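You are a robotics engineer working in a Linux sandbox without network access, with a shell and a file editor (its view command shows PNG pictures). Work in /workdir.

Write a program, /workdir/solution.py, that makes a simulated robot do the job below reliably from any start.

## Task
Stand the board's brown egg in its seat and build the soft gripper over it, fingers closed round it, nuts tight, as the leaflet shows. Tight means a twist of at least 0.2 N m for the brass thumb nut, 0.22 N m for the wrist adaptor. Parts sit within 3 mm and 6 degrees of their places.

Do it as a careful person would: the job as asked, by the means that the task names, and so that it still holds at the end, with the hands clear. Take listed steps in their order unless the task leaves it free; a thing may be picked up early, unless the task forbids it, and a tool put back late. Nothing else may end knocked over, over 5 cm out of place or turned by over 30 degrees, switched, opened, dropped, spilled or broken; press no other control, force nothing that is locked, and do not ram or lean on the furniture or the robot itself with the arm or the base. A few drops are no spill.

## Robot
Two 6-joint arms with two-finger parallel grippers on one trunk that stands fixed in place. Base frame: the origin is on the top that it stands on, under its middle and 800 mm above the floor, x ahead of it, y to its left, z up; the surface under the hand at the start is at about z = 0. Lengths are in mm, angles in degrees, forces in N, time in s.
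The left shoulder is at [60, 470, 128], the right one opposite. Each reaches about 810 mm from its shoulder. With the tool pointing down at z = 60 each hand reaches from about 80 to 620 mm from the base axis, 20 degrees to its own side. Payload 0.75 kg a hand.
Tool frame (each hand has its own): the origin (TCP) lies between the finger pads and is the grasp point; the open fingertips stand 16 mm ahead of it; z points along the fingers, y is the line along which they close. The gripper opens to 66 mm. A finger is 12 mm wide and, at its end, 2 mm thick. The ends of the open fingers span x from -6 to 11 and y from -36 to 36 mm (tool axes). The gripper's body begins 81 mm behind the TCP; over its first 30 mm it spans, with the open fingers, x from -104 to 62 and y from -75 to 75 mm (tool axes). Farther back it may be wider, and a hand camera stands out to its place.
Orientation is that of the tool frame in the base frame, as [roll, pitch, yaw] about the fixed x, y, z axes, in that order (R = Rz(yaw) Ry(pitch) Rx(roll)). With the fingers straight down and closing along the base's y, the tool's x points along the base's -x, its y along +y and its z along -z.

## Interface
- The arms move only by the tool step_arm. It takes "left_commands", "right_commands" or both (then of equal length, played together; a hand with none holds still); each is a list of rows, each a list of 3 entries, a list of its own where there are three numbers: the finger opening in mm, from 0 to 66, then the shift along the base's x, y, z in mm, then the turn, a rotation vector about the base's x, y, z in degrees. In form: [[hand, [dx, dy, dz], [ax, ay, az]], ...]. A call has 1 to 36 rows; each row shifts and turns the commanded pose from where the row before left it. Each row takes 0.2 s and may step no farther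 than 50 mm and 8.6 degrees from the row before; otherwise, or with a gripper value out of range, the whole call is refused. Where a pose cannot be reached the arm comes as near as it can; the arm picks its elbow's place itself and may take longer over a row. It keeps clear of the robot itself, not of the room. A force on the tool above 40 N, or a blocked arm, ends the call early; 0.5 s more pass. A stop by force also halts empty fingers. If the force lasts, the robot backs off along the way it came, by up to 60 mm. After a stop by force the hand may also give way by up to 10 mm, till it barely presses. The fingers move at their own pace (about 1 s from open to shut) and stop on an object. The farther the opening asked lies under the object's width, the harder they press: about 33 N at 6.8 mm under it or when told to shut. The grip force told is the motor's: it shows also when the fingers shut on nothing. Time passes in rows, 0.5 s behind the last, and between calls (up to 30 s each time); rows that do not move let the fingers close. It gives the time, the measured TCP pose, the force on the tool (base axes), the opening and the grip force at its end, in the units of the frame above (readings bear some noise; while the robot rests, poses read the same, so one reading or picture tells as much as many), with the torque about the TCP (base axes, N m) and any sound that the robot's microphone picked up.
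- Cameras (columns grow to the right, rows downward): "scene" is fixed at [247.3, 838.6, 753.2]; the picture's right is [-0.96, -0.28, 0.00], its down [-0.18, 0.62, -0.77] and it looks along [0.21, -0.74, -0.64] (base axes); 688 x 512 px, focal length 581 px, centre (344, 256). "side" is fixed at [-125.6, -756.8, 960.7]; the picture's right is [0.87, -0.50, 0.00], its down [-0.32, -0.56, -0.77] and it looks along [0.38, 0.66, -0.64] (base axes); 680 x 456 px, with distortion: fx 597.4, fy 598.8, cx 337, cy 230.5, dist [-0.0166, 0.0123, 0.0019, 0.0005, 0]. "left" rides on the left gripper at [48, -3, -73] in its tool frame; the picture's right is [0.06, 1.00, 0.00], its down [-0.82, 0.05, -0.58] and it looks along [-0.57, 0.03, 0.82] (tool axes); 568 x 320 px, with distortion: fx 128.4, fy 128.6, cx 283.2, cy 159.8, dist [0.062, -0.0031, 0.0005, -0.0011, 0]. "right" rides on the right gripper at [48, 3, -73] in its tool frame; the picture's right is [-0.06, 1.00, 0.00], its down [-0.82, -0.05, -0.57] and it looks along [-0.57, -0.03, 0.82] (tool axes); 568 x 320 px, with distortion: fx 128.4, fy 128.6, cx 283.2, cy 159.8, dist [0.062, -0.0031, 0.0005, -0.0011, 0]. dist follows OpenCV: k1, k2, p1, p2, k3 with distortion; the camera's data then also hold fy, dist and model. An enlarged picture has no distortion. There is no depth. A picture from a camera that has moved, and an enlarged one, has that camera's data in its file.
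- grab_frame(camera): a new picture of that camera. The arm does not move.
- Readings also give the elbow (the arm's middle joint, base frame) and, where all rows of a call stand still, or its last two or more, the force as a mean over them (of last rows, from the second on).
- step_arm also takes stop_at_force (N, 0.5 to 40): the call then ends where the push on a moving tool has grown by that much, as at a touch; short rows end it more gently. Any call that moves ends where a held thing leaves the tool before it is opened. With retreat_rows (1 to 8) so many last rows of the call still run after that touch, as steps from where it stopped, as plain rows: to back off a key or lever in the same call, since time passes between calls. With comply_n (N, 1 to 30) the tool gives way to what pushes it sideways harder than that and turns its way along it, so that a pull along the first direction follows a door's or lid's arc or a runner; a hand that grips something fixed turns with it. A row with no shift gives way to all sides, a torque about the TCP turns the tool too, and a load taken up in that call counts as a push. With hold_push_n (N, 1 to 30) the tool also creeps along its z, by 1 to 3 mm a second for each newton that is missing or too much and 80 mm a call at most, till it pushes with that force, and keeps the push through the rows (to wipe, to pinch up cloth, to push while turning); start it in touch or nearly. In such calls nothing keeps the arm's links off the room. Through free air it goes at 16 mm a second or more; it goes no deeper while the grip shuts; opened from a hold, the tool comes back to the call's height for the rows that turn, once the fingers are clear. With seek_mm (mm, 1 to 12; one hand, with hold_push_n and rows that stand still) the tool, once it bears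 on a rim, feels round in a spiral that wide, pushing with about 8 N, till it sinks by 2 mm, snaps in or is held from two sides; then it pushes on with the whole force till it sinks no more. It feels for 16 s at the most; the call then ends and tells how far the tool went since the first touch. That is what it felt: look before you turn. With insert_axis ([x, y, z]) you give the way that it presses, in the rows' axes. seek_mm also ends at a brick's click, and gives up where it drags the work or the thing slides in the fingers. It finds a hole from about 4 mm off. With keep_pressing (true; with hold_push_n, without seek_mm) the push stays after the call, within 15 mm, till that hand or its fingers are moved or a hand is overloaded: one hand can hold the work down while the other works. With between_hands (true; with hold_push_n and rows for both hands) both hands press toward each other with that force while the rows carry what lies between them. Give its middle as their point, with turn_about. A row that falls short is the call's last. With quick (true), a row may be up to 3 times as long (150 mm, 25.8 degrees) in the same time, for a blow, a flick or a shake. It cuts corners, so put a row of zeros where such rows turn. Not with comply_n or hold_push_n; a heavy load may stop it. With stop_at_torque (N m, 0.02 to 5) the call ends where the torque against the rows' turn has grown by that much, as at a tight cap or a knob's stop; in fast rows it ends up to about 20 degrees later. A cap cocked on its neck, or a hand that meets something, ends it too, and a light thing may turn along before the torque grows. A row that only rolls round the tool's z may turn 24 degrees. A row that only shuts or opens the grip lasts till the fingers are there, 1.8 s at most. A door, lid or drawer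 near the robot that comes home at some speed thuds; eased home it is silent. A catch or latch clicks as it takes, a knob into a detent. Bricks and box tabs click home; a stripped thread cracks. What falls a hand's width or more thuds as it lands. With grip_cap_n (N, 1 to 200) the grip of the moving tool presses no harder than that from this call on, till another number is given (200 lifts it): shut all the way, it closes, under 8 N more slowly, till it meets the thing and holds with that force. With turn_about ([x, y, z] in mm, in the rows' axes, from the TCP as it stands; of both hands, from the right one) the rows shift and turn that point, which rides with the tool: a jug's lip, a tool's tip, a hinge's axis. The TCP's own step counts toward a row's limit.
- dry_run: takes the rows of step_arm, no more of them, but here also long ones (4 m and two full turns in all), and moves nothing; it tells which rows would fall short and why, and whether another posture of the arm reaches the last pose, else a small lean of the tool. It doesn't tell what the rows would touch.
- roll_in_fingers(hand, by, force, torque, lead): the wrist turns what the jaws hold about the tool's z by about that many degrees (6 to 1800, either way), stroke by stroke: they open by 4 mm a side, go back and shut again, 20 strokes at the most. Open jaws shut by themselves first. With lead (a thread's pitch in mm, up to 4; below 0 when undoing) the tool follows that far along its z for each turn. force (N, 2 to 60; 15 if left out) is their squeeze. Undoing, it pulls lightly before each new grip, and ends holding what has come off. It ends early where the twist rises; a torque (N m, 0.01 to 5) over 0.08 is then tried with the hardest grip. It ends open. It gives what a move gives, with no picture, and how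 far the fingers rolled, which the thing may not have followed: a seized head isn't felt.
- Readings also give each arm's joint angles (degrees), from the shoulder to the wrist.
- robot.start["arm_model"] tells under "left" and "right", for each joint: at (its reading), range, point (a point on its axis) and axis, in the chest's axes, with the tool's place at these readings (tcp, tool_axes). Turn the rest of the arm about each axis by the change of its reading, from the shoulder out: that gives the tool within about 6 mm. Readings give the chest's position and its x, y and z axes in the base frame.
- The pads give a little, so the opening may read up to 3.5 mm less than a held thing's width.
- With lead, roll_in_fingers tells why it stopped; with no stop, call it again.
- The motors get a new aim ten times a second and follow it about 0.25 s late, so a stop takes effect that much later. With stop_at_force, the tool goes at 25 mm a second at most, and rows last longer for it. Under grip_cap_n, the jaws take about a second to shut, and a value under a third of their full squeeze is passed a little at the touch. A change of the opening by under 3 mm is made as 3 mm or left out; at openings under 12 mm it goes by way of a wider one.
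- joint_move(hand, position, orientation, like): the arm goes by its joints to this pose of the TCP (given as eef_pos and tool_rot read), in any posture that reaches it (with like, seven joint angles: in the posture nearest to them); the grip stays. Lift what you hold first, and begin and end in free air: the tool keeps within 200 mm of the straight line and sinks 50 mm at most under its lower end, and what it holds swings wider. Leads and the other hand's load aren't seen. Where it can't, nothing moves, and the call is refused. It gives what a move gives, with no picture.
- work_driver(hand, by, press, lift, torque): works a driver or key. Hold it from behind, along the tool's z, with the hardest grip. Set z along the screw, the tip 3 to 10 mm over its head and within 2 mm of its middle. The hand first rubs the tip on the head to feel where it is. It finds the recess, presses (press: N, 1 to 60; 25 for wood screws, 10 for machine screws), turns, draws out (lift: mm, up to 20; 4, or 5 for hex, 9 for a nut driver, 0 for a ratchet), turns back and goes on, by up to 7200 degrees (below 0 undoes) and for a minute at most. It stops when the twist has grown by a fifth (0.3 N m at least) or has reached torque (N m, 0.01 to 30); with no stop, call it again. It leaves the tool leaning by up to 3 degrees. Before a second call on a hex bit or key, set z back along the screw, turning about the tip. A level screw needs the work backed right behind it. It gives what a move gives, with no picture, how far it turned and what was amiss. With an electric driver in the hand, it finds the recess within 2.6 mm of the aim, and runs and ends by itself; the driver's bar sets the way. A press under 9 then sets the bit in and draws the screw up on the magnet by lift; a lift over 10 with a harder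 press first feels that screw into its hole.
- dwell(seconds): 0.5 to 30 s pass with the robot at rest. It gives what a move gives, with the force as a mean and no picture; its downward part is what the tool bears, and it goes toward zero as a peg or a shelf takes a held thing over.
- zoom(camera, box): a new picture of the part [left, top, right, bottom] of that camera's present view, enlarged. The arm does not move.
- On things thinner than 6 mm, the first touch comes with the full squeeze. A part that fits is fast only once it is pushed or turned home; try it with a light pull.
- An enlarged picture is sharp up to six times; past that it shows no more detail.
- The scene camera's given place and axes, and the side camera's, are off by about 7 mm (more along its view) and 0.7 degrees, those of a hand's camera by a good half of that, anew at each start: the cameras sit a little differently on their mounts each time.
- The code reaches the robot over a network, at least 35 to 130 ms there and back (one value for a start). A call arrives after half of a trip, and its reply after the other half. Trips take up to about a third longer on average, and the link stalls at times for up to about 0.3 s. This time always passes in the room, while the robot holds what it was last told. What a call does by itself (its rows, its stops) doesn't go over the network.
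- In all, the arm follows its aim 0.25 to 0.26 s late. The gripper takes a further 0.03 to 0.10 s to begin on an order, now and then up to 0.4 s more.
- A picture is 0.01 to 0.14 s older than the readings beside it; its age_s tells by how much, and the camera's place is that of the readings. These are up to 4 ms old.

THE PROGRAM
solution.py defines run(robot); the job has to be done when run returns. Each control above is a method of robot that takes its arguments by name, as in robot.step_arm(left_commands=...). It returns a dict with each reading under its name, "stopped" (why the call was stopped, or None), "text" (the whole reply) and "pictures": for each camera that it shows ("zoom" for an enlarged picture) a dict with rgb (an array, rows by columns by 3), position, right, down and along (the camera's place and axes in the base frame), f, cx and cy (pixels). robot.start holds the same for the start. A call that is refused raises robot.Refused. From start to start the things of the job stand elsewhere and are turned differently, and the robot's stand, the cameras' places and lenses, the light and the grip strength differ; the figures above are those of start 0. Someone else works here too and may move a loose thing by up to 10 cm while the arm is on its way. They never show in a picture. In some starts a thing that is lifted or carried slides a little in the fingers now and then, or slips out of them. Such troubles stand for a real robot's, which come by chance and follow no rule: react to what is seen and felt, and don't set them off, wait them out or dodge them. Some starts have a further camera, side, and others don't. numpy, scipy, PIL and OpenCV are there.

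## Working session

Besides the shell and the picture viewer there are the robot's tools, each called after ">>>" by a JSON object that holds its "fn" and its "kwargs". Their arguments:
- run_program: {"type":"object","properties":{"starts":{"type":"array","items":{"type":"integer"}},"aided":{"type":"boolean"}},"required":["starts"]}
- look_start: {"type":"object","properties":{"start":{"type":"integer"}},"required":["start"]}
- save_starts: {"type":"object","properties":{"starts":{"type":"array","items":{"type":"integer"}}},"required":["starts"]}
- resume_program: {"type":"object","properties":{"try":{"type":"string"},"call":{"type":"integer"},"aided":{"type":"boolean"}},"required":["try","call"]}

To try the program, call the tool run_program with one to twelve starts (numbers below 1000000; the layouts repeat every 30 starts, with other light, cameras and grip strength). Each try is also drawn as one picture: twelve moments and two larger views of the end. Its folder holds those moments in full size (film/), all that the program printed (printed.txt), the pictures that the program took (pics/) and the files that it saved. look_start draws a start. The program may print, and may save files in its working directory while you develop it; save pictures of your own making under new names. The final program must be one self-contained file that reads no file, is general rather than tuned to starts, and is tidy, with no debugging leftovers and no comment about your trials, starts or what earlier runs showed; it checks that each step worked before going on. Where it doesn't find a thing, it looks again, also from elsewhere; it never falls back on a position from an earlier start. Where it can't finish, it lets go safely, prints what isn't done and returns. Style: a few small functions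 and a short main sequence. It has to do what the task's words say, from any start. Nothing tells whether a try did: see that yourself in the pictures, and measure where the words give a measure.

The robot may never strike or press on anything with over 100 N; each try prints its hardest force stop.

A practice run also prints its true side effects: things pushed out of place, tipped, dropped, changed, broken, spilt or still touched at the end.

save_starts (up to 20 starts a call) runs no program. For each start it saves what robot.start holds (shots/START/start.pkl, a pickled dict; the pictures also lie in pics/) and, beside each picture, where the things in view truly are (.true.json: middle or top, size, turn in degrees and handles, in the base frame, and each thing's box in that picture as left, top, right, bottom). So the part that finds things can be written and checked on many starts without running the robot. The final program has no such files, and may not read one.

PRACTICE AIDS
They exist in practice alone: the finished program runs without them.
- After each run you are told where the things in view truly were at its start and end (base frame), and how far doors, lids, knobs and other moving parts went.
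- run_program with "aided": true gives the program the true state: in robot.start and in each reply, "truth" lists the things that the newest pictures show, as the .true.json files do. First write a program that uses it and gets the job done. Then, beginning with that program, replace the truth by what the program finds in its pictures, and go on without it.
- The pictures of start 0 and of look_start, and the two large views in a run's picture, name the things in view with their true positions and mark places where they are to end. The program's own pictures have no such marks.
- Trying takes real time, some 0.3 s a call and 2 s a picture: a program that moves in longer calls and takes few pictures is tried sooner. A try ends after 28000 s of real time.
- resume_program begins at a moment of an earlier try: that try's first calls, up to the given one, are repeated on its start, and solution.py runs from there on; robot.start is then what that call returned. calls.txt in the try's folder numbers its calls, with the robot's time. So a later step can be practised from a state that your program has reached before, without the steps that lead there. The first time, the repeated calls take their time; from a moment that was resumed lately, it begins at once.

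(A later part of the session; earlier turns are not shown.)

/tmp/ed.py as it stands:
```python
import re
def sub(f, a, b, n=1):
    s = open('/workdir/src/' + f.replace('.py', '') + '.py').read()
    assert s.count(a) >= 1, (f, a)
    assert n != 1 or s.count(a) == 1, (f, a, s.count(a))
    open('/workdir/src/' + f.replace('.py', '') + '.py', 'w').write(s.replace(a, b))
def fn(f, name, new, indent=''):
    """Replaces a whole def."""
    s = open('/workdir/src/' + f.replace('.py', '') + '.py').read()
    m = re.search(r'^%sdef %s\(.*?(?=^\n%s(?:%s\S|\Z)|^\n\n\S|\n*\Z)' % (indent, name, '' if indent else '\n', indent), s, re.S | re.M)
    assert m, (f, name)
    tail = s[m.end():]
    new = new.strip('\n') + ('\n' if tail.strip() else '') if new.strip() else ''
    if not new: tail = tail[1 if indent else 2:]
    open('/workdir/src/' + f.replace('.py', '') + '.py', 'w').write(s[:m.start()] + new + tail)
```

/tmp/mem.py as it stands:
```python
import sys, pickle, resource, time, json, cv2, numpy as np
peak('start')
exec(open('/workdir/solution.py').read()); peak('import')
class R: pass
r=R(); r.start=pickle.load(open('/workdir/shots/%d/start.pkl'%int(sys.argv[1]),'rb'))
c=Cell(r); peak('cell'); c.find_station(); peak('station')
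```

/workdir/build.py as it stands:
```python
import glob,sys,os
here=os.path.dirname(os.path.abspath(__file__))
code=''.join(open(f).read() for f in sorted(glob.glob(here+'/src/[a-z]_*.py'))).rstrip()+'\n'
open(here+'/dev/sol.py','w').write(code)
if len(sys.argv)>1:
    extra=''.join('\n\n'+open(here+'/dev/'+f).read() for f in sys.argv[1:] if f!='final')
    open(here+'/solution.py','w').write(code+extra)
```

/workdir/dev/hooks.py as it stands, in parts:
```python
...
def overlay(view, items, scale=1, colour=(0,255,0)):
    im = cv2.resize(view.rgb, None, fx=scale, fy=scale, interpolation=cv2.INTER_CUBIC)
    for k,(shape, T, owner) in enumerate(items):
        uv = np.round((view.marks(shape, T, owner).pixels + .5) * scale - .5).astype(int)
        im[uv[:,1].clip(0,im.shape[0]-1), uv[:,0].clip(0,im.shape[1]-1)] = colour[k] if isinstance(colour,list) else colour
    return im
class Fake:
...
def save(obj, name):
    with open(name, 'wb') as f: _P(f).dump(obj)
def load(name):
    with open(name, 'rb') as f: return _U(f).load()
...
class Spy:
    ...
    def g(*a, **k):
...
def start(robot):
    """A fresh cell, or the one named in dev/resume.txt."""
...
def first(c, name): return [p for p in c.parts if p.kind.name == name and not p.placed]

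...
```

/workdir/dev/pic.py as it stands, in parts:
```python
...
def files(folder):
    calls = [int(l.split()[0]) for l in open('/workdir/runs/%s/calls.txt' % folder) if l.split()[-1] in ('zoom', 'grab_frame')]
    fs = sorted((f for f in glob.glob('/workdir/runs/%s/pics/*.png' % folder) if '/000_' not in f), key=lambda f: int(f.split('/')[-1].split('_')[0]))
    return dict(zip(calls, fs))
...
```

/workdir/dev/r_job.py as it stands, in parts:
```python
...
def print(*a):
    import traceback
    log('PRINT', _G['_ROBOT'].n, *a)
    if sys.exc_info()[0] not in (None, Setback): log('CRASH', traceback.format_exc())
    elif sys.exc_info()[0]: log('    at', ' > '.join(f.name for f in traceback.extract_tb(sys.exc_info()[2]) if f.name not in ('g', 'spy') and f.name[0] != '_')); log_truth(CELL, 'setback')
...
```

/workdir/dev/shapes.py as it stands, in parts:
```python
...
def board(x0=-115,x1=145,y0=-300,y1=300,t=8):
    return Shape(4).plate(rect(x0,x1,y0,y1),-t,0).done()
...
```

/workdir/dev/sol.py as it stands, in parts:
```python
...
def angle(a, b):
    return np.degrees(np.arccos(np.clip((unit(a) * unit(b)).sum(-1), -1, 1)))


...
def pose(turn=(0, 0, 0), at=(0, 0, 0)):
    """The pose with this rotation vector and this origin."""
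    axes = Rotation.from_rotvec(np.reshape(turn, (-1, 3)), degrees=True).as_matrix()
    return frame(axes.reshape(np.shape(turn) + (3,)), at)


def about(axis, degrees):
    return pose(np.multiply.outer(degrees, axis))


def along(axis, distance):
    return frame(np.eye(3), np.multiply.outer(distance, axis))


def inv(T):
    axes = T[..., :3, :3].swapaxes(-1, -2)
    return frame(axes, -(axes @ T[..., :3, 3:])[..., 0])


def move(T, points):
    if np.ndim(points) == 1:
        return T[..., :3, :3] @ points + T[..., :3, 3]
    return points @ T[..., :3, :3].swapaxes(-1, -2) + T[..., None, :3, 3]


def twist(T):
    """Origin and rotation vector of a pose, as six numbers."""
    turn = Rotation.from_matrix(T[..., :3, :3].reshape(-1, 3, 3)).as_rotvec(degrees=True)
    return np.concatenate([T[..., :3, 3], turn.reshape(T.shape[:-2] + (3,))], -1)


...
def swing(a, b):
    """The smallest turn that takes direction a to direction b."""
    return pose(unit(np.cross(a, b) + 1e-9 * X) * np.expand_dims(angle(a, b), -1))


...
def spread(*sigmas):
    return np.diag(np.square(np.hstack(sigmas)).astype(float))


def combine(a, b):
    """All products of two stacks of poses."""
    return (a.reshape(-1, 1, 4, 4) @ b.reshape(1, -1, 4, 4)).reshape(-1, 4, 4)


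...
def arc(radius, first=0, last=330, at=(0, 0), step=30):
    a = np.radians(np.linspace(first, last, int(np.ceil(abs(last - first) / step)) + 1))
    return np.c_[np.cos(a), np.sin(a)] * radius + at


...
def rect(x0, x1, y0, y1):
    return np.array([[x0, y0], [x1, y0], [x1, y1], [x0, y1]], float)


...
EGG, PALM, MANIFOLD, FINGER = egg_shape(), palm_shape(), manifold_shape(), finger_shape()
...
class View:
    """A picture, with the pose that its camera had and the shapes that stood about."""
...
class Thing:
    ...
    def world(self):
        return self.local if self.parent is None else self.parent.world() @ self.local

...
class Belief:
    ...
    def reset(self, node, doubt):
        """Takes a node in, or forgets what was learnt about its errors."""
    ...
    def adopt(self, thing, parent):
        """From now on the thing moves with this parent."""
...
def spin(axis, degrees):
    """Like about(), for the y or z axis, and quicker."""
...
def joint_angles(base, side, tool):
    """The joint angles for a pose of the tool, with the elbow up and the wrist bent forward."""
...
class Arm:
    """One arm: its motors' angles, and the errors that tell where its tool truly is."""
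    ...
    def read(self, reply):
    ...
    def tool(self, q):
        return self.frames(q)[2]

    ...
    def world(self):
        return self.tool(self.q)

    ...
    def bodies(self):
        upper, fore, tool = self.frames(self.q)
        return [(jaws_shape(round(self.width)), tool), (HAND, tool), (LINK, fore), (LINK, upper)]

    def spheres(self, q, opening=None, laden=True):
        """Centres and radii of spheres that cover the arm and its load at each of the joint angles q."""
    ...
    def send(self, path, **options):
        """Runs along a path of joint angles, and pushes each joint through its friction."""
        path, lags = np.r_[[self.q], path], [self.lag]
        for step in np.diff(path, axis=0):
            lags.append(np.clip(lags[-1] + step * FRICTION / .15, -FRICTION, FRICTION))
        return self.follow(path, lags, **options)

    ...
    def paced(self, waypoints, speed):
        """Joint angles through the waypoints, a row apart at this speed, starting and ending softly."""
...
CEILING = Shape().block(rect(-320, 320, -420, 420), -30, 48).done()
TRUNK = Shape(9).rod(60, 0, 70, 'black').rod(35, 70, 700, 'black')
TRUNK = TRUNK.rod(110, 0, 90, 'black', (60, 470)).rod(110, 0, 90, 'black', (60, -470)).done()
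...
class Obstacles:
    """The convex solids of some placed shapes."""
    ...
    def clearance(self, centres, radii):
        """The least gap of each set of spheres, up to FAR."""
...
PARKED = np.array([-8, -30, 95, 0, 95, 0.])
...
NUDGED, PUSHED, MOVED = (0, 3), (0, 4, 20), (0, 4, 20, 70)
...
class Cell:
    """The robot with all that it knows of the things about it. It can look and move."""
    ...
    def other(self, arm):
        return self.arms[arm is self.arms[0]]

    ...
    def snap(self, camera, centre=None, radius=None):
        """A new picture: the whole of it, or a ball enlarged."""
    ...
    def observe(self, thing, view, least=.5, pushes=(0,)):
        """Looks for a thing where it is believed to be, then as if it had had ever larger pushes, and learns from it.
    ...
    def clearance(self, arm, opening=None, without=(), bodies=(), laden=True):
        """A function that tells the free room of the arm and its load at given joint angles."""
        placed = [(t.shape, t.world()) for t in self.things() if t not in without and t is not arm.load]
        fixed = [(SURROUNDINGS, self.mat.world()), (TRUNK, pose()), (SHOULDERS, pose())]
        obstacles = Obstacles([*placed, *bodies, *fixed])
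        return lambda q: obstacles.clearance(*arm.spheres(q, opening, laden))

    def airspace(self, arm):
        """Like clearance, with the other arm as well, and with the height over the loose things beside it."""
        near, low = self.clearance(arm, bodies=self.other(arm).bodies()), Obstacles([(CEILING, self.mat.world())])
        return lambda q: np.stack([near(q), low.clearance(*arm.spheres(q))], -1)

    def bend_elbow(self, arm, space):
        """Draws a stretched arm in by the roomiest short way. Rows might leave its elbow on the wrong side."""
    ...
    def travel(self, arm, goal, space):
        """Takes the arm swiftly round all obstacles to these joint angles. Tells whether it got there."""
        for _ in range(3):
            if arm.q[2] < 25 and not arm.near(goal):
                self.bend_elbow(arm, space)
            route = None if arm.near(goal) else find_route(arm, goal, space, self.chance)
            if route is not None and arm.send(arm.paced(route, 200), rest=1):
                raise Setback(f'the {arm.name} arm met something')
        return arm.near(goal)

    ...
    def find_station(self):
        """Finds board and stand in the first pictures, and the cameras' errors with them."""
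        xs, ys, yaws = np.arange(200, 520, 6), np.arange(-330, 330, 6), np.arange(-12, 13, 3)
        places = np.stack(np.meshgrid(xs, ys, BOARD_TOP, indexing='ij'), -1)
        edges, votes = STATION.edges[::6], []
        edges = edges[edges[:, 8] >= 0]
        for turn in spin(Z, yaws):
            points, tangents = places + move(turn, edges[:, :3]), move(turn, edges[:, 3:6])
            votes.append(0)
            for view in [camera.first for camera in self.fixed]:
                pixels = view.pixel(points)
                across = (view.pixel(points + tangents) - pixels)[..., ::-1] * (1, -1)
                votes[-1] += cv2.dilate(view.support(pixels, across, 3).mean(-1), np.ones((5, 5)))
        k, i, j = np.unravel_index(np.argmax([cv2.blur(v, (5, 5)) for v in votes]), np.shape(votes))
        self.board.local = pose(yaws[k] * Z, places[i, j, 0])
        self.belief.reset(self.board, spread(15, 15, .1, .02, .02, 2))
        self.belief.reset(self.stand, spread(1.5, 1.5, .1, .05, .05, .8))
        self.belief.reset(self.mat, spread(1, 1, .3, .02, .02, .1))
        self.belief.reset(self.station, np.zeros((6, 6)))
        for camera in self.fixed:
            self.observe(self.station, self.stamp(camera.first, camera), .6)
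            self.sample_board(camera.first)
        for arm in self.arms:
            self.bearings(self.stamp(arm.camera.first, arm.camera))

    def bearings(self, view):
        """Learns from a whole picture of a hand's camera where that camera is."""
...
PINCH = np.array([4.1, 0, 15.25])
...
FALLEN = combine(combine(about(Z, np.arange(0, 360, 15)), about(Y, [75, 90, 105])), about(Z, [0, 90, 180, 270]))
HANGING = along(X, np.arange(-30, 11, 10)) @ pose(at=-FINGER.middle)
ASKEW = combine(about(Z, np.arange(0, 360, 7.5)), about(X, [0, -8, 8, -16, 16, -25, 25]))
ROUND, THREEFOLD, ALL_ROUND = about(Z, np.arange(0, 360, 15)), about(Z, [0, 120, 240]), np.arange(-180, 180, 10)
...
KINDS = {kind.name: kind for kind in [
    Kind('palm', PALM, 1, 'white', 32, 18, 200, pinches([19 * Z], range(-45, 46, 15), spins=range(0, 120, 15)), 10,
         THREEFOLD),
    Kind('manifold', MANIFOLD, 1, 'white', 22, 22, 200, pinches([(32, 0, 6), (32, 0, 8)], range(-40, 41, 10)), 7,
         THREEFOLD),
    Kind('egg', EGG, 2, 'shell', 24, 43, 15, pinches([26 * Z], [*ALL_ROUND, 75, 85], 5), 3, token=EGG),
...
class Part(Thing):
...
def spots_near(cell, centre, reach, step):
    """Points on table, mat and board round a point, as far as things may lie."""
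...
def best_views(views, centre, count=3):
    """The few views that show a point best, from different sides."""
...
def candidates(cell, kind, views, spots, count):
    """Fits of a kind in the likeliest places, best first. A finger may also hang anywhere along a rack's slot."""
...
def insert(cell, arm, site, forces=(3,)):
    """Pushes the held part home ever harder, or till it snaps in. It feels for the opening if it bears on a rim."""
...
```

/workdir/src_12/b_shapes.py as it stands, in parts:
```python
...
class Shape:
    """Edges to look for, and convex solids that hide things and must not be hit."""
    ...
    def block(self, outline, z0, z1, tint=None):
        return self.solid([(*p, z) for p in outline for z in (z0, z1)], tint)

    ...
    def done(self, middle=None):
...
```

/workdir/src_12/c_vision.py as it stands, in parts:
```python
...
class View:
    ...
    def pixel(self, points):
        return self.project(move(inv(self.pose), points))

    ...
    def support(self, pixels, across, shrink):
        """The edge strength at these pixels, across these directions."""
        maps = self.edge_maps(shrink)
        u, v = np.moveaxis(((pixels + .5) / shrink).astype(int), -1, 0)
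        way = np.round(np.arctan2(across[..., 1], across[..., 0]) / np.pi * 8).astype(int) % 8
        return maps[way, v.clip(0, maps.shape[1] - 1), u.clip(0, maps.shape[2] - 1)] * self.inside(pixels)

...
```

```bash
cd /workdir; python3 - <<'EOF'
L=[l.split() for l in open('/workdir/runs/061_start1020/calls.txt')]
print(' '.join('%s:%s%s'%(l[0],l[1][:-2] if l[3]=='step_arm' else '', l[3][0]) for l in L[790:1030]))
EOF
cd dev; python3 pic.py '061_start1020:1019,1022,1026,1027,1035,1036,1038,1039,1047,1048,1051,1052' 3
```

```text
791:z 792:1060s 793:1061s 794:1062s 795:g 796:z 797:1063s 798:1064s 799:1065s 800:1066s 801:1066s 802:1067s 803:1068s 804:1069s 805:1070s 806:1070s 807:1071s 808:1072s 809:1073s 810:1074s 811:z 812:1081s 813:g 814:z 815:1083s 816:1083s 817:g 818:z 819:1085s 820:1085s 821:z 822:z 823:z 824:1087s 825:1088s 826:1089s 827:1090s 828:1090s 829:1091s 830:z 831:z 832:z 833:1093s 834:z 835:z 836:z 837:1094s 838:1095s 839:1095s 840:1096s 841:1097s 842:1098s 843:1099s 844:1100s 845:1100s 846:z 847:z 848:z 849:1103s 850:1104s 851:z 852:z 853:z 854:1106s 855:1107s 856:z 857:z 858:z 859:1109s 860:1110s 861:z 862:z 863:z 864:1113s 865:1114s 866:1114s 867:1115s 868:1116s 869:1117s 870:g 871:z 872:1122s 873:g 874:z 875:1125s 876:1129s 877:1133s 878:g 879:z 880:1135s 881:1136s 882:1137s 883:g 884:z 885:1138s 886:1139s 887:1139s 888:1140s 889:1141s 890:1142s 891:1143s 892:1143s 893:1144s 894:1145s 895:1146s 896:1146s 897:1147s 898:1148s 899:1149s 900:z 901:1153s 902:g 903:z 904:1155s 905:g 906:z 907:1157s 908:1158s 909:z 910:z 911:z 912:1160s 913:1160s 914:1161s 915:1162s 916:z 917:z 918:z 919:1163s 920:1164s 921:1165s 922:1166s 923:1166s 924:1167s 925:1168s 926:1169s 927:1169s 928:1170s 929:1171s 930:1172s 931:1172s 932:1173s 933:1174s 934:1175s 935:1175s 936:1176s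 937:1177s 938:1178s 939:1178s 940:1179s 941:1180s 942:1181s 943:1181s 944:1182s 945:z 946:z 947:z 948:1184s 949:1185s 950:z 951:z 952:z 953:1188s 954:1188s 955:z 956:z 957:z 958:1190s 959:1191s 960:1192s 961:1193s 962:1194s 963:1194s 964:1195s 965:1196s 966:1197s 967:1197s 968:z 969:z 970:z 971:1200s 972:1200s 973:1201s 974:1202s 975:1203s 976:z 977:z 978:z 979:1204s 980:1205s 981:1206s 982:1207s 983:1207s 984:1208s 985:1209s 986:1210s 987:1210s 988:1211s 989:1212s 990:1213s 991:1213s 992:1214s 993:1215s 994:1216s 995:1217s 996:1217s 997:1218s 998:1219s 999:1220s 1000:1220s 1001:1221s 1002:1222s 1003:1223s 1004:1223s 1005:z 1006:z 1007:z 1008:1226s 1009:1227s 1010:z 1011:z 1012:z 1013:1231s 1014:1232s 1015:1232s 1016:1233s 1017:1234s 1018:1235s 1019:g 1020:z 1021:1243s 1022:g 1023:z 1024:1245s 1025:1252s 1026:g 1027:z 1028:g 1029:g 1030:z
```

View /workdir/pics/m.png

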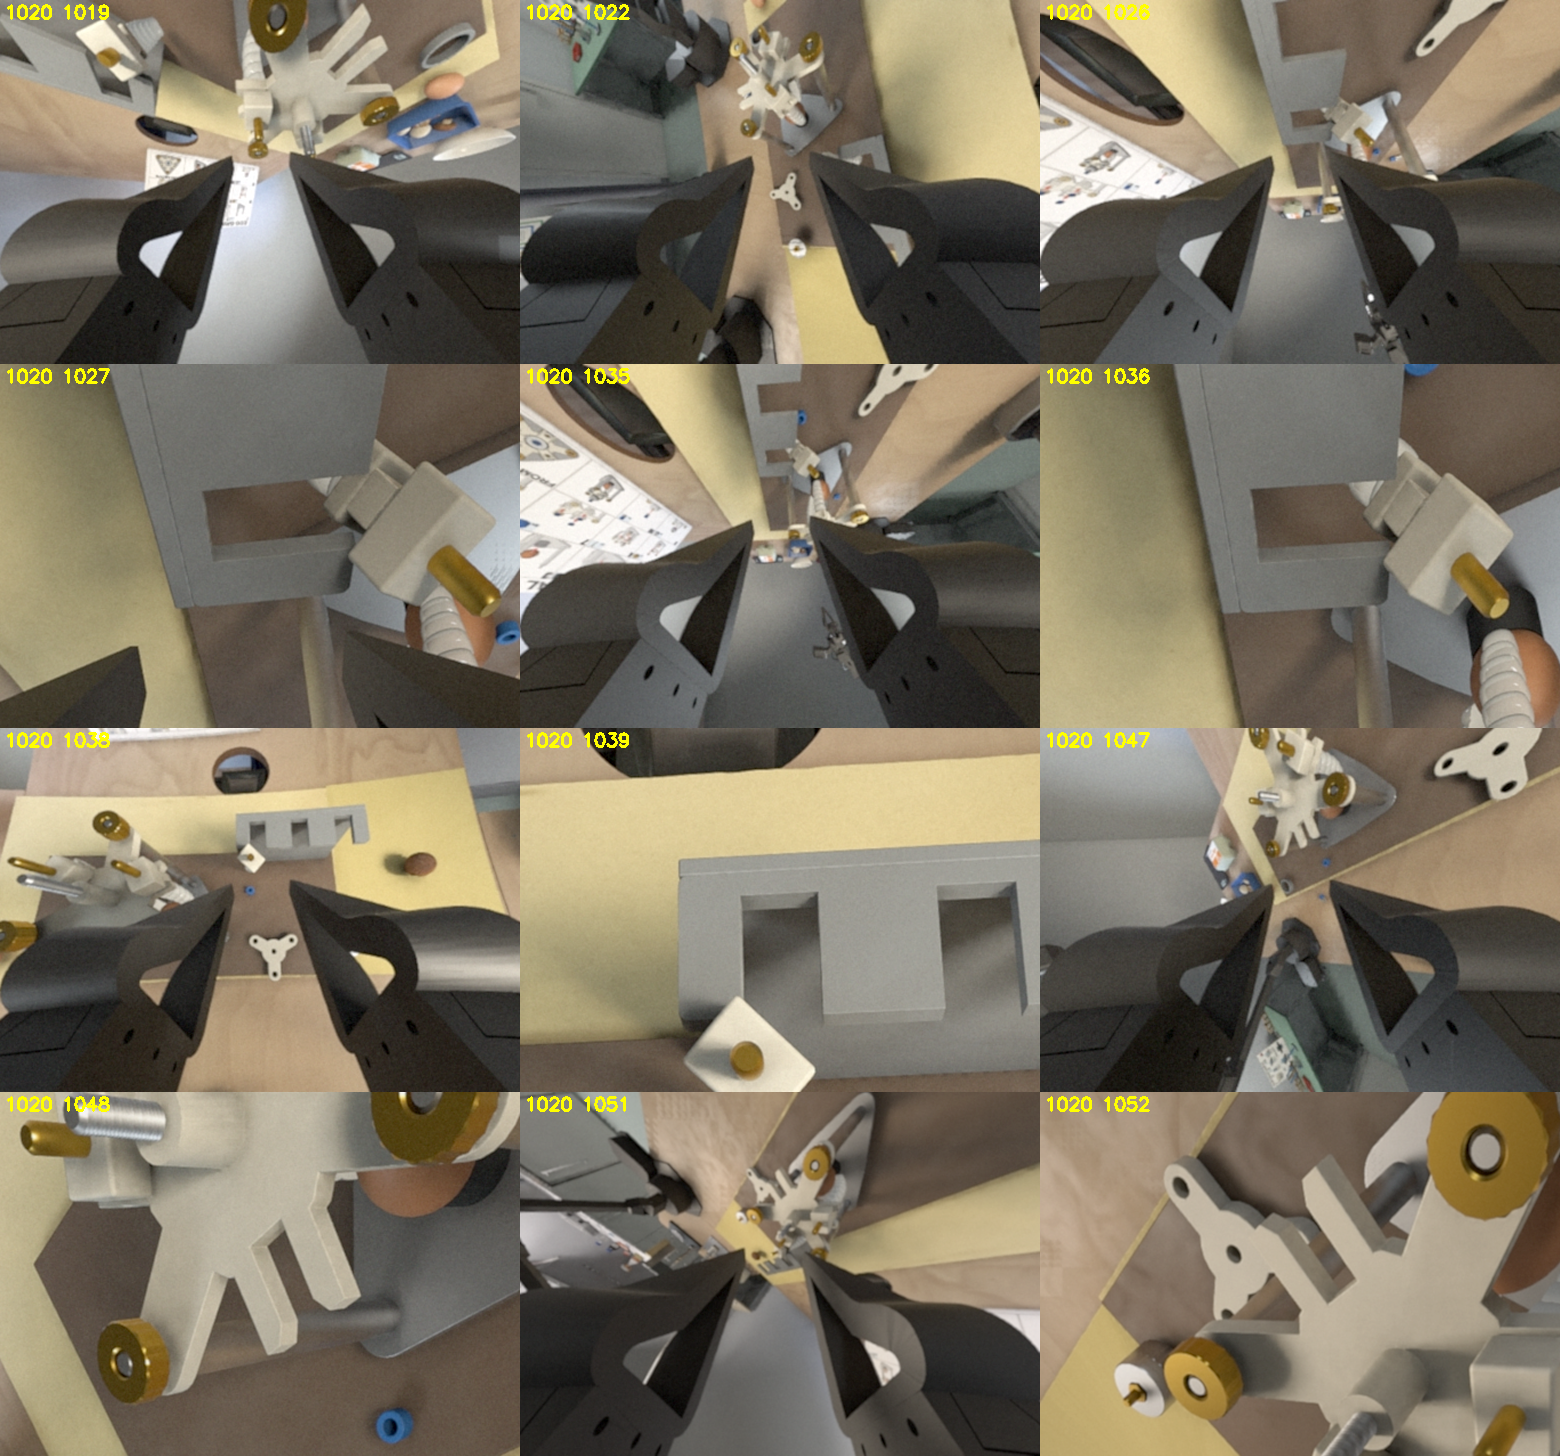

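```bash
cd /workdir/dev; python3 pic.py '061_start1020:774,795,811,813,817,870,873,878,883,900,902,905' 4
```

```text
(no output)
```

View /workdir/pics/m.png

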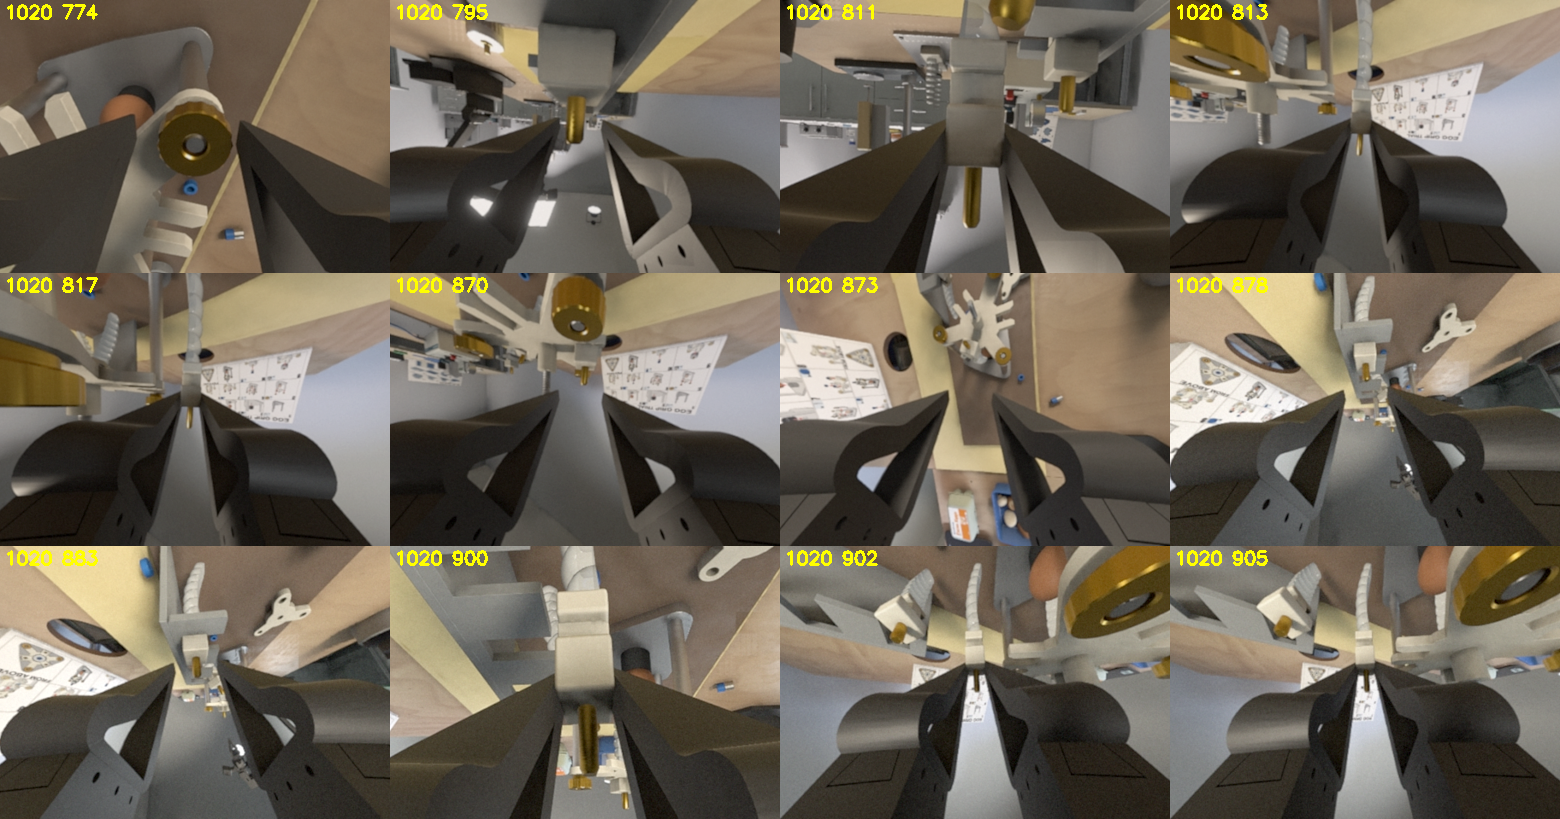

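```bash
cd /workdir/dev; export OMP_NUM_THREADS=1; python3 ../build.py; cat > /tmp/t2.py <<'EOF'
import sys, glob, re, json, pickle; sys.path.insert(0,'/workdir/dev')
from sol import *
exec(open('hooks.py').read())
from pic import files
F=files('061_start1020')
def pic(n):
    p=json.load(open(F[n][:-3]+'json')); p['rgb']=cv2.imread(F[n])[...,::-1].copy(); return View(p)
st=pickle.load(open('/workdir/shots/0/start.pkl','rb'))
c=Cell(Fake(st)); CELL=c
c.board.local=pose(at=(360,100,23)); arm=c.arms[1]
for t in (c.board, c.stand, c.mat): c.belief.reset(t, spread(1,1,1,.1,.1,.1))
c.arms[0].q=PARKED
mount=arm.camera.mounts[0]
def q_of(n): return joint_angles(arm.shoulder, arm.side, pic(n).told @ inv(mount))
for n in (883,900,902,905,909):
    q=q_of(n); T=inv(c.board.world())@arm.tool(q); print(n,q,T[:3,3],T[:3,2].round(2).tolist(),T[:3,0].round(2).tolist())
f3=Part(c,KINDS['finger'],c.board.world()@pose(at=(100,-144,122)))
f2=Part(c,KINDS['finger'],c.board.world()@pose(at=(100,-200,122)))
q0,q1=q_of(900),q_of(902)
arm.q=q0; arm.width=20
T=arm.tool(q0); tip=move(T,PINCH)
f2.parent=arm; f2.local=inv(T)@pose(at=tip-8*Z); arm.load=f2
ob=Obstacles([(FINGER,f3.world())])
for s in np.linspace(0,1,15):
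    q=q0+s*(q1-q0); cen,rad=arm.spheres(q); g=ob.clearance(cen[:,None],np.zeros(1)) if 0 else np.array([ob.clearance(cen[i][None,None],rad[i:i+1])[0] for i in range(len(cen))])
    k=g.argmin(); print('%.2f'%s, move(inv(c.board.world()),move(arm.tool(q),PINCH)), 'gap %.1f'%g[k], 'at tool', move(inv(arm.tool(q)),cen[k]), 'all %.1f'%c.clearance(arm)(q))
EOF
python3 /tmp/t2.py; sed -n '899,902p' ../runs/061_start1020/calls.txt
```

```text
883 [ 22.6  16.3  84.   39.3  66.5 -78.9] [ 107.7 -274.8  168.3] [0.02, 0.64, -0.77] [-0.0, -0.77, -0.64]
900 [ 24.    5.   94.2  39.   64.5 -78.3] [  60.2 -285.7  198.9] [0.06, 0.65, -0.76] [0.02, -0.76, -0.65]
902 [ 61.8  25.5  67.3 -23.5  55.5  38.5] [ 36.1 -82.4 179.2] [0.54, 0.31, -0.78] [-0.67, -0.41, -0.62]
905 [ 61.8  26.1  65.7 -23.3  56.   38.3] [ 38.  -78.8 182.7] [0.54, 0.32, -0.78] [-0.67, -0.4, -0.63]
909 [ 61.8  27.7  62.3 -21.   57.6  37.9] [ 36.7 -70.3 184.9] [0.52, 0.33, -0.79] [-0.69, -0.39, -0.61]
0.00 [  61.1 -279.   184.7] gap 25.0 at tool [-0.8 10.  15.5] all 4.9
0.07 [  61.3 -269.3  177. ] gap 25.0 at tool [-0.8 10.  15.5] all 6.2
0.14 [  61.7 -259.2  170.3] gap 25.0 at tool [-0.8 10.  15.5] all 7.5
0.21 [  62.3 -248.6  164.6] gap 25.0 at tool [-0.8 10.  15.5] all 5.4
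0.29 [  63.  -237.4  159.7] gap 25.0 at tool [-0.8 10.  15.5] all 6.0
0.36 [  63.6 -225.4  155.9] gap 25.0 at tool [-0.8 10.  15.5] all 6.5
0.43 [  64.1 -212.7  153. ] gap 25.0 at tool [-0.8 10.  15.5] all 3.7
0.50 [  64.2 -199.1  151.2] gap 25.0 at tool [-0.8 10.  15.5] all 9.6
0.57 [  63.9 -184.6  150.3] gap 20.6 at tool [-11.1 -10.9  18.5] all 1.2
0.64 [  62.9 -169.1  150.3] gap 11.3 at tool [ -0.8 -10.   30.7] all 1.5
0.71 [  61.  -152.8  151.4] gap 12.7 at tool [ -0.8 -10.   30.7] all 2.8
0.79 [  58.1 -135.5  153.4] gap 15.2 at tool [ -0.8 -10.   30.7] all 6.5
0.86 [  54.1 -117.5  156.3] gap 19.0 at tool [ -0.8 -10.   30.7] all 8.7
0.93 [ 48.6 -98.7 160.1] gap 25.0 at tool [-0.8 10.  15.5] all 13.5
1.00 [ 41.6 -79.4 164.7] gap 25.0 at tool [-0.8 10.  15.5] all 25.0
899 1149.2 s step_arm
900 1149.3 s zoom
901 1153.5 s step_arm
902 1153.6 s grab_frame
```

```bash
cd /workdir; cat > /tmp/e4.py <<'EOF'
exec(open('/tmp/ed.py').read())
sub('g_cell', """        for turn in spin(Z, yaws):
            points, tangents = places + move(turn, edges[:, :3]), move(turn, edges[:, 3:6])
            votes.append(0)
            for view in [camera.first for camera in self.fixed]:
                pixels = view.pixel(points)
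                across = (view.pixel(points + tangents) - pixels)[..., ::-1] * (1, -1)
                votes[-1] += cv2.dilate(view.support(pixels, across, 3).mean(-1), np.ones((5, 5)))
""", """        for turn in spin(Z, yaws):
            points, tangents = move(turn, edges[:, :3]), move(turn, edges[:, 3:6])
            maps = [[camera.first.agreement(row + points, tangents) for row in places] for camera in self.fixed]
            votes.append(sum(cv2.dilate(np.array(scores), np.ones((5, 5))) for scores in maps))
""")
sub('g_cell', """        near, low = self.clearance(arm, bodies=self.other(arm).bodies()), Obstacles([(CEILING, self.mat.world())])
""", """        hanging = [part for part in self.parts if part.shape is FINGER and not part.placed and part is not arm.load]
        berths = [(WIDE_BERTH, part.world()) for part in hanging if arm.load is not None]
        near = self.clearance(arm, bodies=self.other(arm).bodies() + berths)
        low = Obstacles([(CEILING, self.mat.world())])
""")
sub('g_cell', """        \"\"\"Like clearance, with the other arm as well, and with the height over the loose things beside it.\"\"\"
""", """        \"\"\"Like clearance, with the other arm as well, and with the height over the loose things beside it.

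        A load keeps well away from the fingers in the rack, which a light touch would unhook.
        \"\"\"
""")
sub('g_cell', "arm.send(arm.paced(route, 200), rest=1)", "arm.send(arm.paced(route, 200 if arm.load is None else 120), rest=1)") if 0 else None
sub('f_space', "TRUNK = Shape(9)", "WIDE_BERTH = Shape().block(rect(-32, 23, -25, 25), -115, 47).done()\nTRUNK = Shape(9)")
EOF
python3 /tmp/e4.py; sed -n 1,150p src/c_vision.py; grep -n 'def done' -A22 src/b_shapes.py
```

```text
# ------------------------------------------------------------------------------------------------ vision

Marks = namedtuple('Marks', 'points normals weights pixels across gain')
Fit = namedtuple('Fit', 'pose step info score seen')

# Middle and spread of the logarithms of brightness, red over green and green over blue, next to the board's.
TINTS = {'blue': ((-.3, -.85, -.7), (2.5, .55, .55)), 'brass': ((-.4, .1, 1), (2, .4, .6)),
         'shell': ((.15, .2, .2), (1, .12, .18)), 'black': ((-1.4, -.18, -.18), (1.05, .14, .16)),
         'white': ((.85, -.16, -.11), (.6, .08, .1)), 'metal': ((.4, -.18, -.15), (.9, .1, .13))}


class View:
    """A picture, with the pose that its camera had and the shapes that stood about."""

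    def __init__(self, picture):
        self.rgb, self.dist = picture['rgb'], picture.get('dist')
        self.focal = np.array([picture['f'], picture.get('fy', picture['f'])])
        self.centre = np.array([picture['cx'], picture['cy']]) - .5
        self.size = np.array(self.rgb.shape[1::-1])
        self.image = cv2.GaussianBlur(np.sqrt(self.rgb.astype(np.float32) + 4) * 16, (0, 0), .8)
        u, _, vt = np.linalg.svd(np.array([picture[k] for k in ('right', 'down', 'along')]).T)
        self.told = frame(u @ vt, picture['position'])
        self.pose, self.blockers, self.maps = self.told, [], {}

    def project(self, points):
        """The pixels of points in the camera's frame."""
        flat = points[..., :2] / np.maximum(points[..., 2:], 1e-3)
        if self.dist is not None:
            k1, k2, p1, p2, k3 = self.dist
            r2, a, b = np.minimum((flat ** 2).sum(-1, keepdims=True), 9), flat[..., :1], flat[..., 1:]
            flat = flat * (1 + k1 * r2 + k2 * r2 ** 2 + k3 * r2 ** 3) + np.concatenate(
                [2 * p1 * a * b + p2 * (r2 + 2 * a * a), p1 * (r2 + 2 * b * b) + 2 * p2 * a * b], -1)
        return flat * self.focal + self.centre

    def pixel(self, points):
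        return self.project(move(inv(self.pose), points))

    def ray(self, pixel):
        """The direction in which a pixel of an enlarged picture looks."""
        return self.pose[:3, :3] @ unit(np.r_[(pixel - self.centre) / self.focal, 1])

    def inside(self, pixels, margin=2):
        return ((pixels > margin) & (pixels < self.size - 1 - margin)).all(-1)

    def marks(self, shape, T, owner=None, blocked=True):
        """Where the edges of a shape at pose T would show."""
        eye, local = self.pose[:3, 3], inv(self.pose) @ T
        points, normals, lengths = shape.outline(move(inv(T), eye))
        seen = move(local, points)
        keep = np.flatnonzero(self.inside(self.project(seen)) & (seen[:, 2] > 15))
        for other, body, place in self.blockers:
            if blocked and other is not owner:
                probes = move(inv(place) @ T, points[keep] + .4 * normals[keep])
                origin = move(inv(place), eye)
                keep = keep[~body.hides(probes + .6 * unit(origin - probes), origin)]
        seen, outward = seen[keep], normals[keep] @ local[:3, :3].T
        pixels = self.project(seen)
        tangent = (self.project(seen + .05 * np.cross(outward, unit(seen))) - pixels) / .05
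        across = unit(tangent[:, ::-1] * (1, -1))
        gain = ((self.project(seen + .05 * outward) - pixels) / .05 * across).sum(1)
        weights = np.minimum(lengths[keep] * norm(tangent, axis=1), 4) / 4
        return Marks(points[keep], normals[keep], weights, pixels, across * np.sign(gain)[:, None], abs(gain))

    def shows(self, points, owner=None):
        """Which of the points are in the picture, and not hidden."""
        seen = self.inside(self.pixel(points)) & (move(inv(self.pose), points)[:, 2] > 15)
        for other, body, place in self.blockers:
            if other is not owner:
                seen[seen] = ~body.hides(move(inv(place), points[seen]), move(inv(place), self.pose[:3, 3]))
        return seen

    def peaks(self, marks, reach):
        """Offsets and strengths of the four best picture edges across each mark."""
        steps = np.arange(-reach - 1, reach + 1.01, .5)
        grid = marks.pixels[:, None] + steps[:, None] * marks.across[:, None]
        sideways = marks.across[:, None, ::-1] * (-1.5, 1.5)
        profile = sum(cv2.remap(self.image, (grid + k * sideways).astype(np.float32), None, cv2.INTER_LINEAR,
                                borderMode=cv2.BORDER_REPLICATE) for k in (-1, 0, 1)) / 3
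        slope = norm(profile[:, 2:] - profile[:, :-2], axis=2)
        a, b, c = slope[:, :-2], slope[:, 1:-1], slope[:, 2:]
        peak = (b > a) & (b >= c)
        offsets = steps[2:-2] + peak * .25 * (a - c) / np.minimum(a - 2 * b + c, -1e-6)
        strengths = peak * (b * b / (b * b + 49)) ** 1.5
        best = np.argsort(-strengths / (1 + (steps[2:-2] / reach) ** 2), axis=1)[:, :4]
        return np.take_along_axis(offsets, best, 1), np.take_along_axis(strengths, best, 1)

    def edge_maps(self, shrink):
        """The strength of the edges in eight directions, in a shrunken copy of the picture."""
        if shrink not in self.maps:
            image = cv2.resize(self.image, None, fx=1 / shrink, fy=1 / shrink, interpolation=cv2.INTER_AREA)
            gx, gy = (cv2.Sobel(image, -1, *d, scale=1 / 8) for d in ((1, 0), (0, 1)))
            xx, yy, xy = (gx * gx).sum(2), (gy * gy).sum(2), (gx * gy).sum(2)
            maps = []
            for a in np.arange(8, dtype=np.float32) * np.pi / 8:
                power = xx * np.cos(a) ** 2 + yy * np.sin(a) ** 2 + xy * np.sin(2 * a)
                edge = cv2.GaussianBlur((power / (xx + yy + 1e-6)) ** 3 * power / (power + 25), (0, 0), .8)
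                maps.append(edge - .7 * cv2.blur(edge, (11, 11)))
            self.maps[shrink] = np.array(maps)
        return self.maps[shrink]

    def support(self, pixels, across, shrink):
        """The edge strength at these pixels, across these directions."""
        maps = self.edge_maps(shrink)
        u, v = np.moveaxis(((pixels + .5) / shrink).astype(int), -1, 0)
        way = np.round(np.arctan2(across[..., 1], across[..., 0]) / np.pi * 8).astype(int) % 8
        return maps[way, v.clip(0, maps.shape[1] - 1), u.clip(0, maps.shape[2] - 1)] * self.inside(pixels)

    def tint(self, name):
        """How well each pixel has this tint."""
        if name not in self.maps:
            logs = np.log((cv2.blur(self.rgb, (3, 3)) + 6.) / (self.camera.board_colour() + 6), dtype=np.float32)
            features = np.dstack([logs.mean(2), logs[..., :2] - logs[..., 1:]])
            middle, width = np.float32(TINTS[name])
            self.maps[name] = np.exp(-np.square(np.square((features - middle) / width)).sum(2))
        return self.maps[name]

    def paint(self, shape, T):
        """A picture that numbers the tints which a shape at pose T would show."""
        labels = np.full(self.rgb.shape[:2], 255, np.uint8)
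        for k in np.argsort(-norm(move(T, shape.balls[:, :3]) - self.pose[:3, 3], axis=1)):
            corners = move(inv(self.pose) @ T, shape.corners[k])
            if shape.tints[k] and corners[:, 2].min() > 5:
                outline = cv2.convexHull(self.project(corners).round().astype(np.int32))
                cv2.fillConvexPoly(labels, outline, list(TINTS).index(shape.tints[k]))
        return labels

    def likeness(self, shape, T):
        """The share of a shape's picture that has the tints it should have."""
        labels = self.paint(shape, T)
        shares = [self.tint(name)[labels == k] for k, name in enumerate(TINTS) if name in shape.tints]
        return sum(share.sum() for share in shares) / (sum(map(len, shares)) + 1)

    def patches(self, name, centres, radius):
        """How much more of a tint there is on balls of this radius than round them, known things aside."""
        alike = [k for k, other in enumerate(TINTS) if other == name or {name, other} == {'white', 'metal'}]
        known = np.any([np.isin(self.paint(shape, T), alike) for _, shape, T in self.blockers], 0)
        table = cv2.integral(self.tint(name) * (1 - cv2.dilate(known.astype(np.uint8), np.ones((5, 5)))))
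        seen, sums = move(inv(self.pose), centres), []
        for size in (.7, 1.1, 1.9):
            half = size * radius * self.focal / np.maximum(seen[:, 2:], 30)
            (u0, v0), (u1, v1) = [(self.project(seen) + 1 + k * half).astype(int).clip(0, self.size).T for k in (-1, 1)]
            sums.append((table[v1, u1] - table[v0, u1] - table[v1, u0] + table[v0, u0], (u1 - u0) * (v1 - v0)))
        inner, outer = sums[0], np.subtract(sums[2], sums[1])
        return inner[0] / np.maximum(inner[1], 1) - .4 * outer[0] / np.maximum(outer[1], 1)

    def slide(self, marks, reach):
        """The shift of up to reach pixels that lays the marks on the picture's edges, and how well."""
        shrink = int(np.clip(np.ceil(reach / 12), 1, 4))
        steps = np.arange(-(reach // shrink), reach // shrink + 1) * shrink
        shifts = np.stack(np.meshgrid(steps, steps), -1).reshape(-1, 2)
75:    def done(self, middle=None):
76-        most = max(map(len, self.faces))
77-        self.planes = np.array([np.resize(f, (most, 4)) for f in self.faces], np.float32)
78-        middles = [(c.min(0) + c.max(0)) / 2 for c in self.corners]
79-        self.balls = np.array([(*m, norm(c - m, axis=1).max()) for m, c in zip(middles, self.corners)])
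80-        self.points = np.vstack(self.corners)
81-        self.middle = Z * ((self.points[:, 2].min() + self.points[:, 2].max()) / 2 if middle is None else middle)
82-        self.radius = norm(self.points - self.middle, axis=1).max()
83-        return self
84-
85-    def vagueness(self, eye):
86-        """The covariance that is left in even the best fit of a picture."""
87-        return loose(self.middle, .1, 12 / self.radius)
88-
89-    def hides(self, points, eye):
90-        """Which of the points the solids hide from the eye."""
91-        rays, middles = eye - points, self.balls[:, :3]
92-        t = np.clip((middles @ rays.T - (points * rays).sum(1)) / (rays * rays).sum(1), 0, 1)
93-        miss = points + t[..., None] * rays - middles[:, None]
94-        solid, i = np.nonzero((miss * miss).sum(2) < self.balls[:, 3:] ** 2)
95-        planes = self.planes[solid]
96-        a = np.einsum('nkj,nj->nk', planes[..., :3], points[i].astype(np.float32)) + planes[..., 3]
97-        b = (self.planes[..., :3] @ eye + self.planes[..., 3])[solid]
```

```bash
cd /workdir; cat > /tmp/e5.py <<'EOF'
exec(open('/tmp/ed.py').read())
sub('c_vision', """    def tint(self, name):
""", """    def agreement(self, points, tangents):
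        \"\"\"How well each set of edge points, with these tangents, lies on the picture's coarse edges.\"\"\"
        pixels = self.pixel(points)
        return self.support(pixels, (self.pixel(points + tangents) - pixels)[..., ::-1] * (1, -1), 3).mean(-1)

    def tint(self, name):
""")
sub('h_parts', """HANGING = along(X, np.arange(-30, 11, 10)) @ pose(at=-FINGER.middle)
""", """UNHOOKED = combine(swing(Z, np.r_[[Z], np.c_[arc(.35, 0, 288, step=72), np.ones(5)]]), about(Z, np.arange(0, 360, 24)))
HANGING = np.r_[along(X, np.arange(-30, 11, 10)), combine(along(X, [-32, -10]), UNHOOKED)] @ pose(at=-FINGER.middle)
""")
EOF
python3 /tmp/e5.py; python3 build.py final; for k in 1 4; do OMP_NUM_THREADS=1 python3 /tmp/mem.py $k; done; cat > /tmp/t3.py <<'EOF'
import sys, glob, re, json, pickle, resource, time; sys.path.insert(0,'/workdir/dev')
from sol import *
exec(open('hooks.py').read())
from pic import files
def peak(t): print(t, resource.getrusage(resource.RUSAGE_SELF).ru_maxrss//1024, 'MB cpu %.1f'%time.process_time())
folder='061_start1020'; F=files(folder)
def raw(f):
    p=json.load(open(f[:-3]+'json')); p['rgb']=cv2.imread(f)[...,::-1].copy(); return p
st=pickle.load(open('/workdir/shots/0/start.pkl','rb'))
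mounts={n: inv(Arm(Fake(st),n).reading)@View(st['pictures'][n]).told for n in ('left','right')}
for n in list(st['pictures']):
    f='/workdir/runs/%s/pics/000_%s.png'%(folder,n)
    if os.path.exists(f): st['pictures'][n]=raw(f)
    else: del st['pictures'][n]
class Replay(Fake):
    n=0
    def grab_frame(s,camera): return {'pictures':{camera:raw(F[s.n])}}
    def zoom(s,camera,box): return {'pictures':{'zoom':raw(F[s.n])}}
r=Replay(st); c=Cell(r); CELL=c
for a in c.arms:
    a.camera.local=mounts[a.name]; a.camera.mounts=[mounts[a.name]]; a.q=joint_angles(a.shoulder,a.side,a.camera.first.told@inv(mounts[a.name]))
c.find_station(); print(twist(c.board.local)); peak('station')
def look(n):
    name=F[n].split('_')[-1][:-4]; arm=[a for a in c.arms if a.name==name][0]; c.other(arm).q=PARKED; arm.travel=100; arm.width=38
    r.n=n; c.bearings(c.snap(arm.camera)); r.n=n+1; return c.snap(arm.camera, np.array([300,0,0.]), 50)
whole=[n for n in F if F[n].endswith(('left.png','right.png'))]
for a in c.arms: a.width=66
for n in whole[:10]:
    name=F[n].split('_')[-1][:-4]; arm=[a for a in c.arms if a.name==name][0]; arm.travel=100; r.n=n; c.bearings(c.snap(arm.camera))
c.belief.adopt(c.mat,None); c.begun=True
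r.n=1028; c.observe(c.board,c.snap(c.fixed[0]),.62,MOVED); print(twist(c.board.local))
save((c,None),'/tmp/c1020.pkl')
kind=KINDS['finger']; slot=move(c.board.world(),np.array([100,-144,130.]))
def show(tag,views,found):
    for e,f,l in found[:3]:
        T=inv(c.board.world())@f.pose; print(tag,'evidence %.1f score %.2f like %.2f'%(e,f.score,l),move(T,FINGER.middle),'tilt %.0f yaw %.0f'%(angle(T[:3,2],Z),np.degrees(np.arctan2(T[1,0],T[0,0]))))
    cv2.imwrite('/workdir/pics/%s.png'%tag,np.hstack([overlay(v,[(FINGER,found[0][1].pose,None)]) for v in views[:3]])[...,::-1])
views=[look(1035),look(1038)]; t=time.process_time()
show('confirm',views,candidates(c,kind,views,spots_near(c,slot,23,2),2)); print('cpu',time.process_time()-t); peak('conf')
views=[look(n) for n in whole if 1053<n<1065]; t=time.process_time()
show('survey',best_views(views,slot),candidates(c,kind,views,spots_near(c,slot,130,4),5)); print('cpu',time.process_time()-t); peak('survey')
EOF
cd dev; OMP_NUM_THREADS=1 python3 /tmp/t3.py
```

```text
start 42 MB; now 42 cpu 0.1
import 96 MB; now 95 cpu 0.4
cell 109 MB; now 109 cpu 0.4
station 131 MB; now 118 cpu 7.5
start 42 MB; now 43 cpu 0.1
import 96 MB; now 96 cpu 0.3
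cell 110 MB; now 110 cpu 0.4
station 133 MB; now 119 cpu 7.7
[357.8  95.8  23.    0.   -0.   -0.1]
station 132 MB cpu 7.9
[358.8  96.2  23.    0.   -0.   -0.4]
Traceback (most recent call last):
  File "/tmp/t3.py", line 39, in <module>
    show('confirm',views,candidates(c,kind,views,spots_near(c,slot,23,2),2)); print('cpu',time.process_time()-t); peak('conf')
    ~~~~^^^^^^^^^^^^^^^^^^^^^^^^^^^^^^^^^^^^^^^^^^^^^^^^^^^^^^^^^^^^^^^^^^^^
  File "/tmp/t3.py", line 37, in show
    cv2.imwrite('/workdir/pics/%s.png'%tag,np.hstack([overlay(v,[(FINGER,found[0][1].pose,None)]) for v in views[:3]])[...,::-1])
                                                                         ~~~~~^^^
IndexError: list index out of range
```

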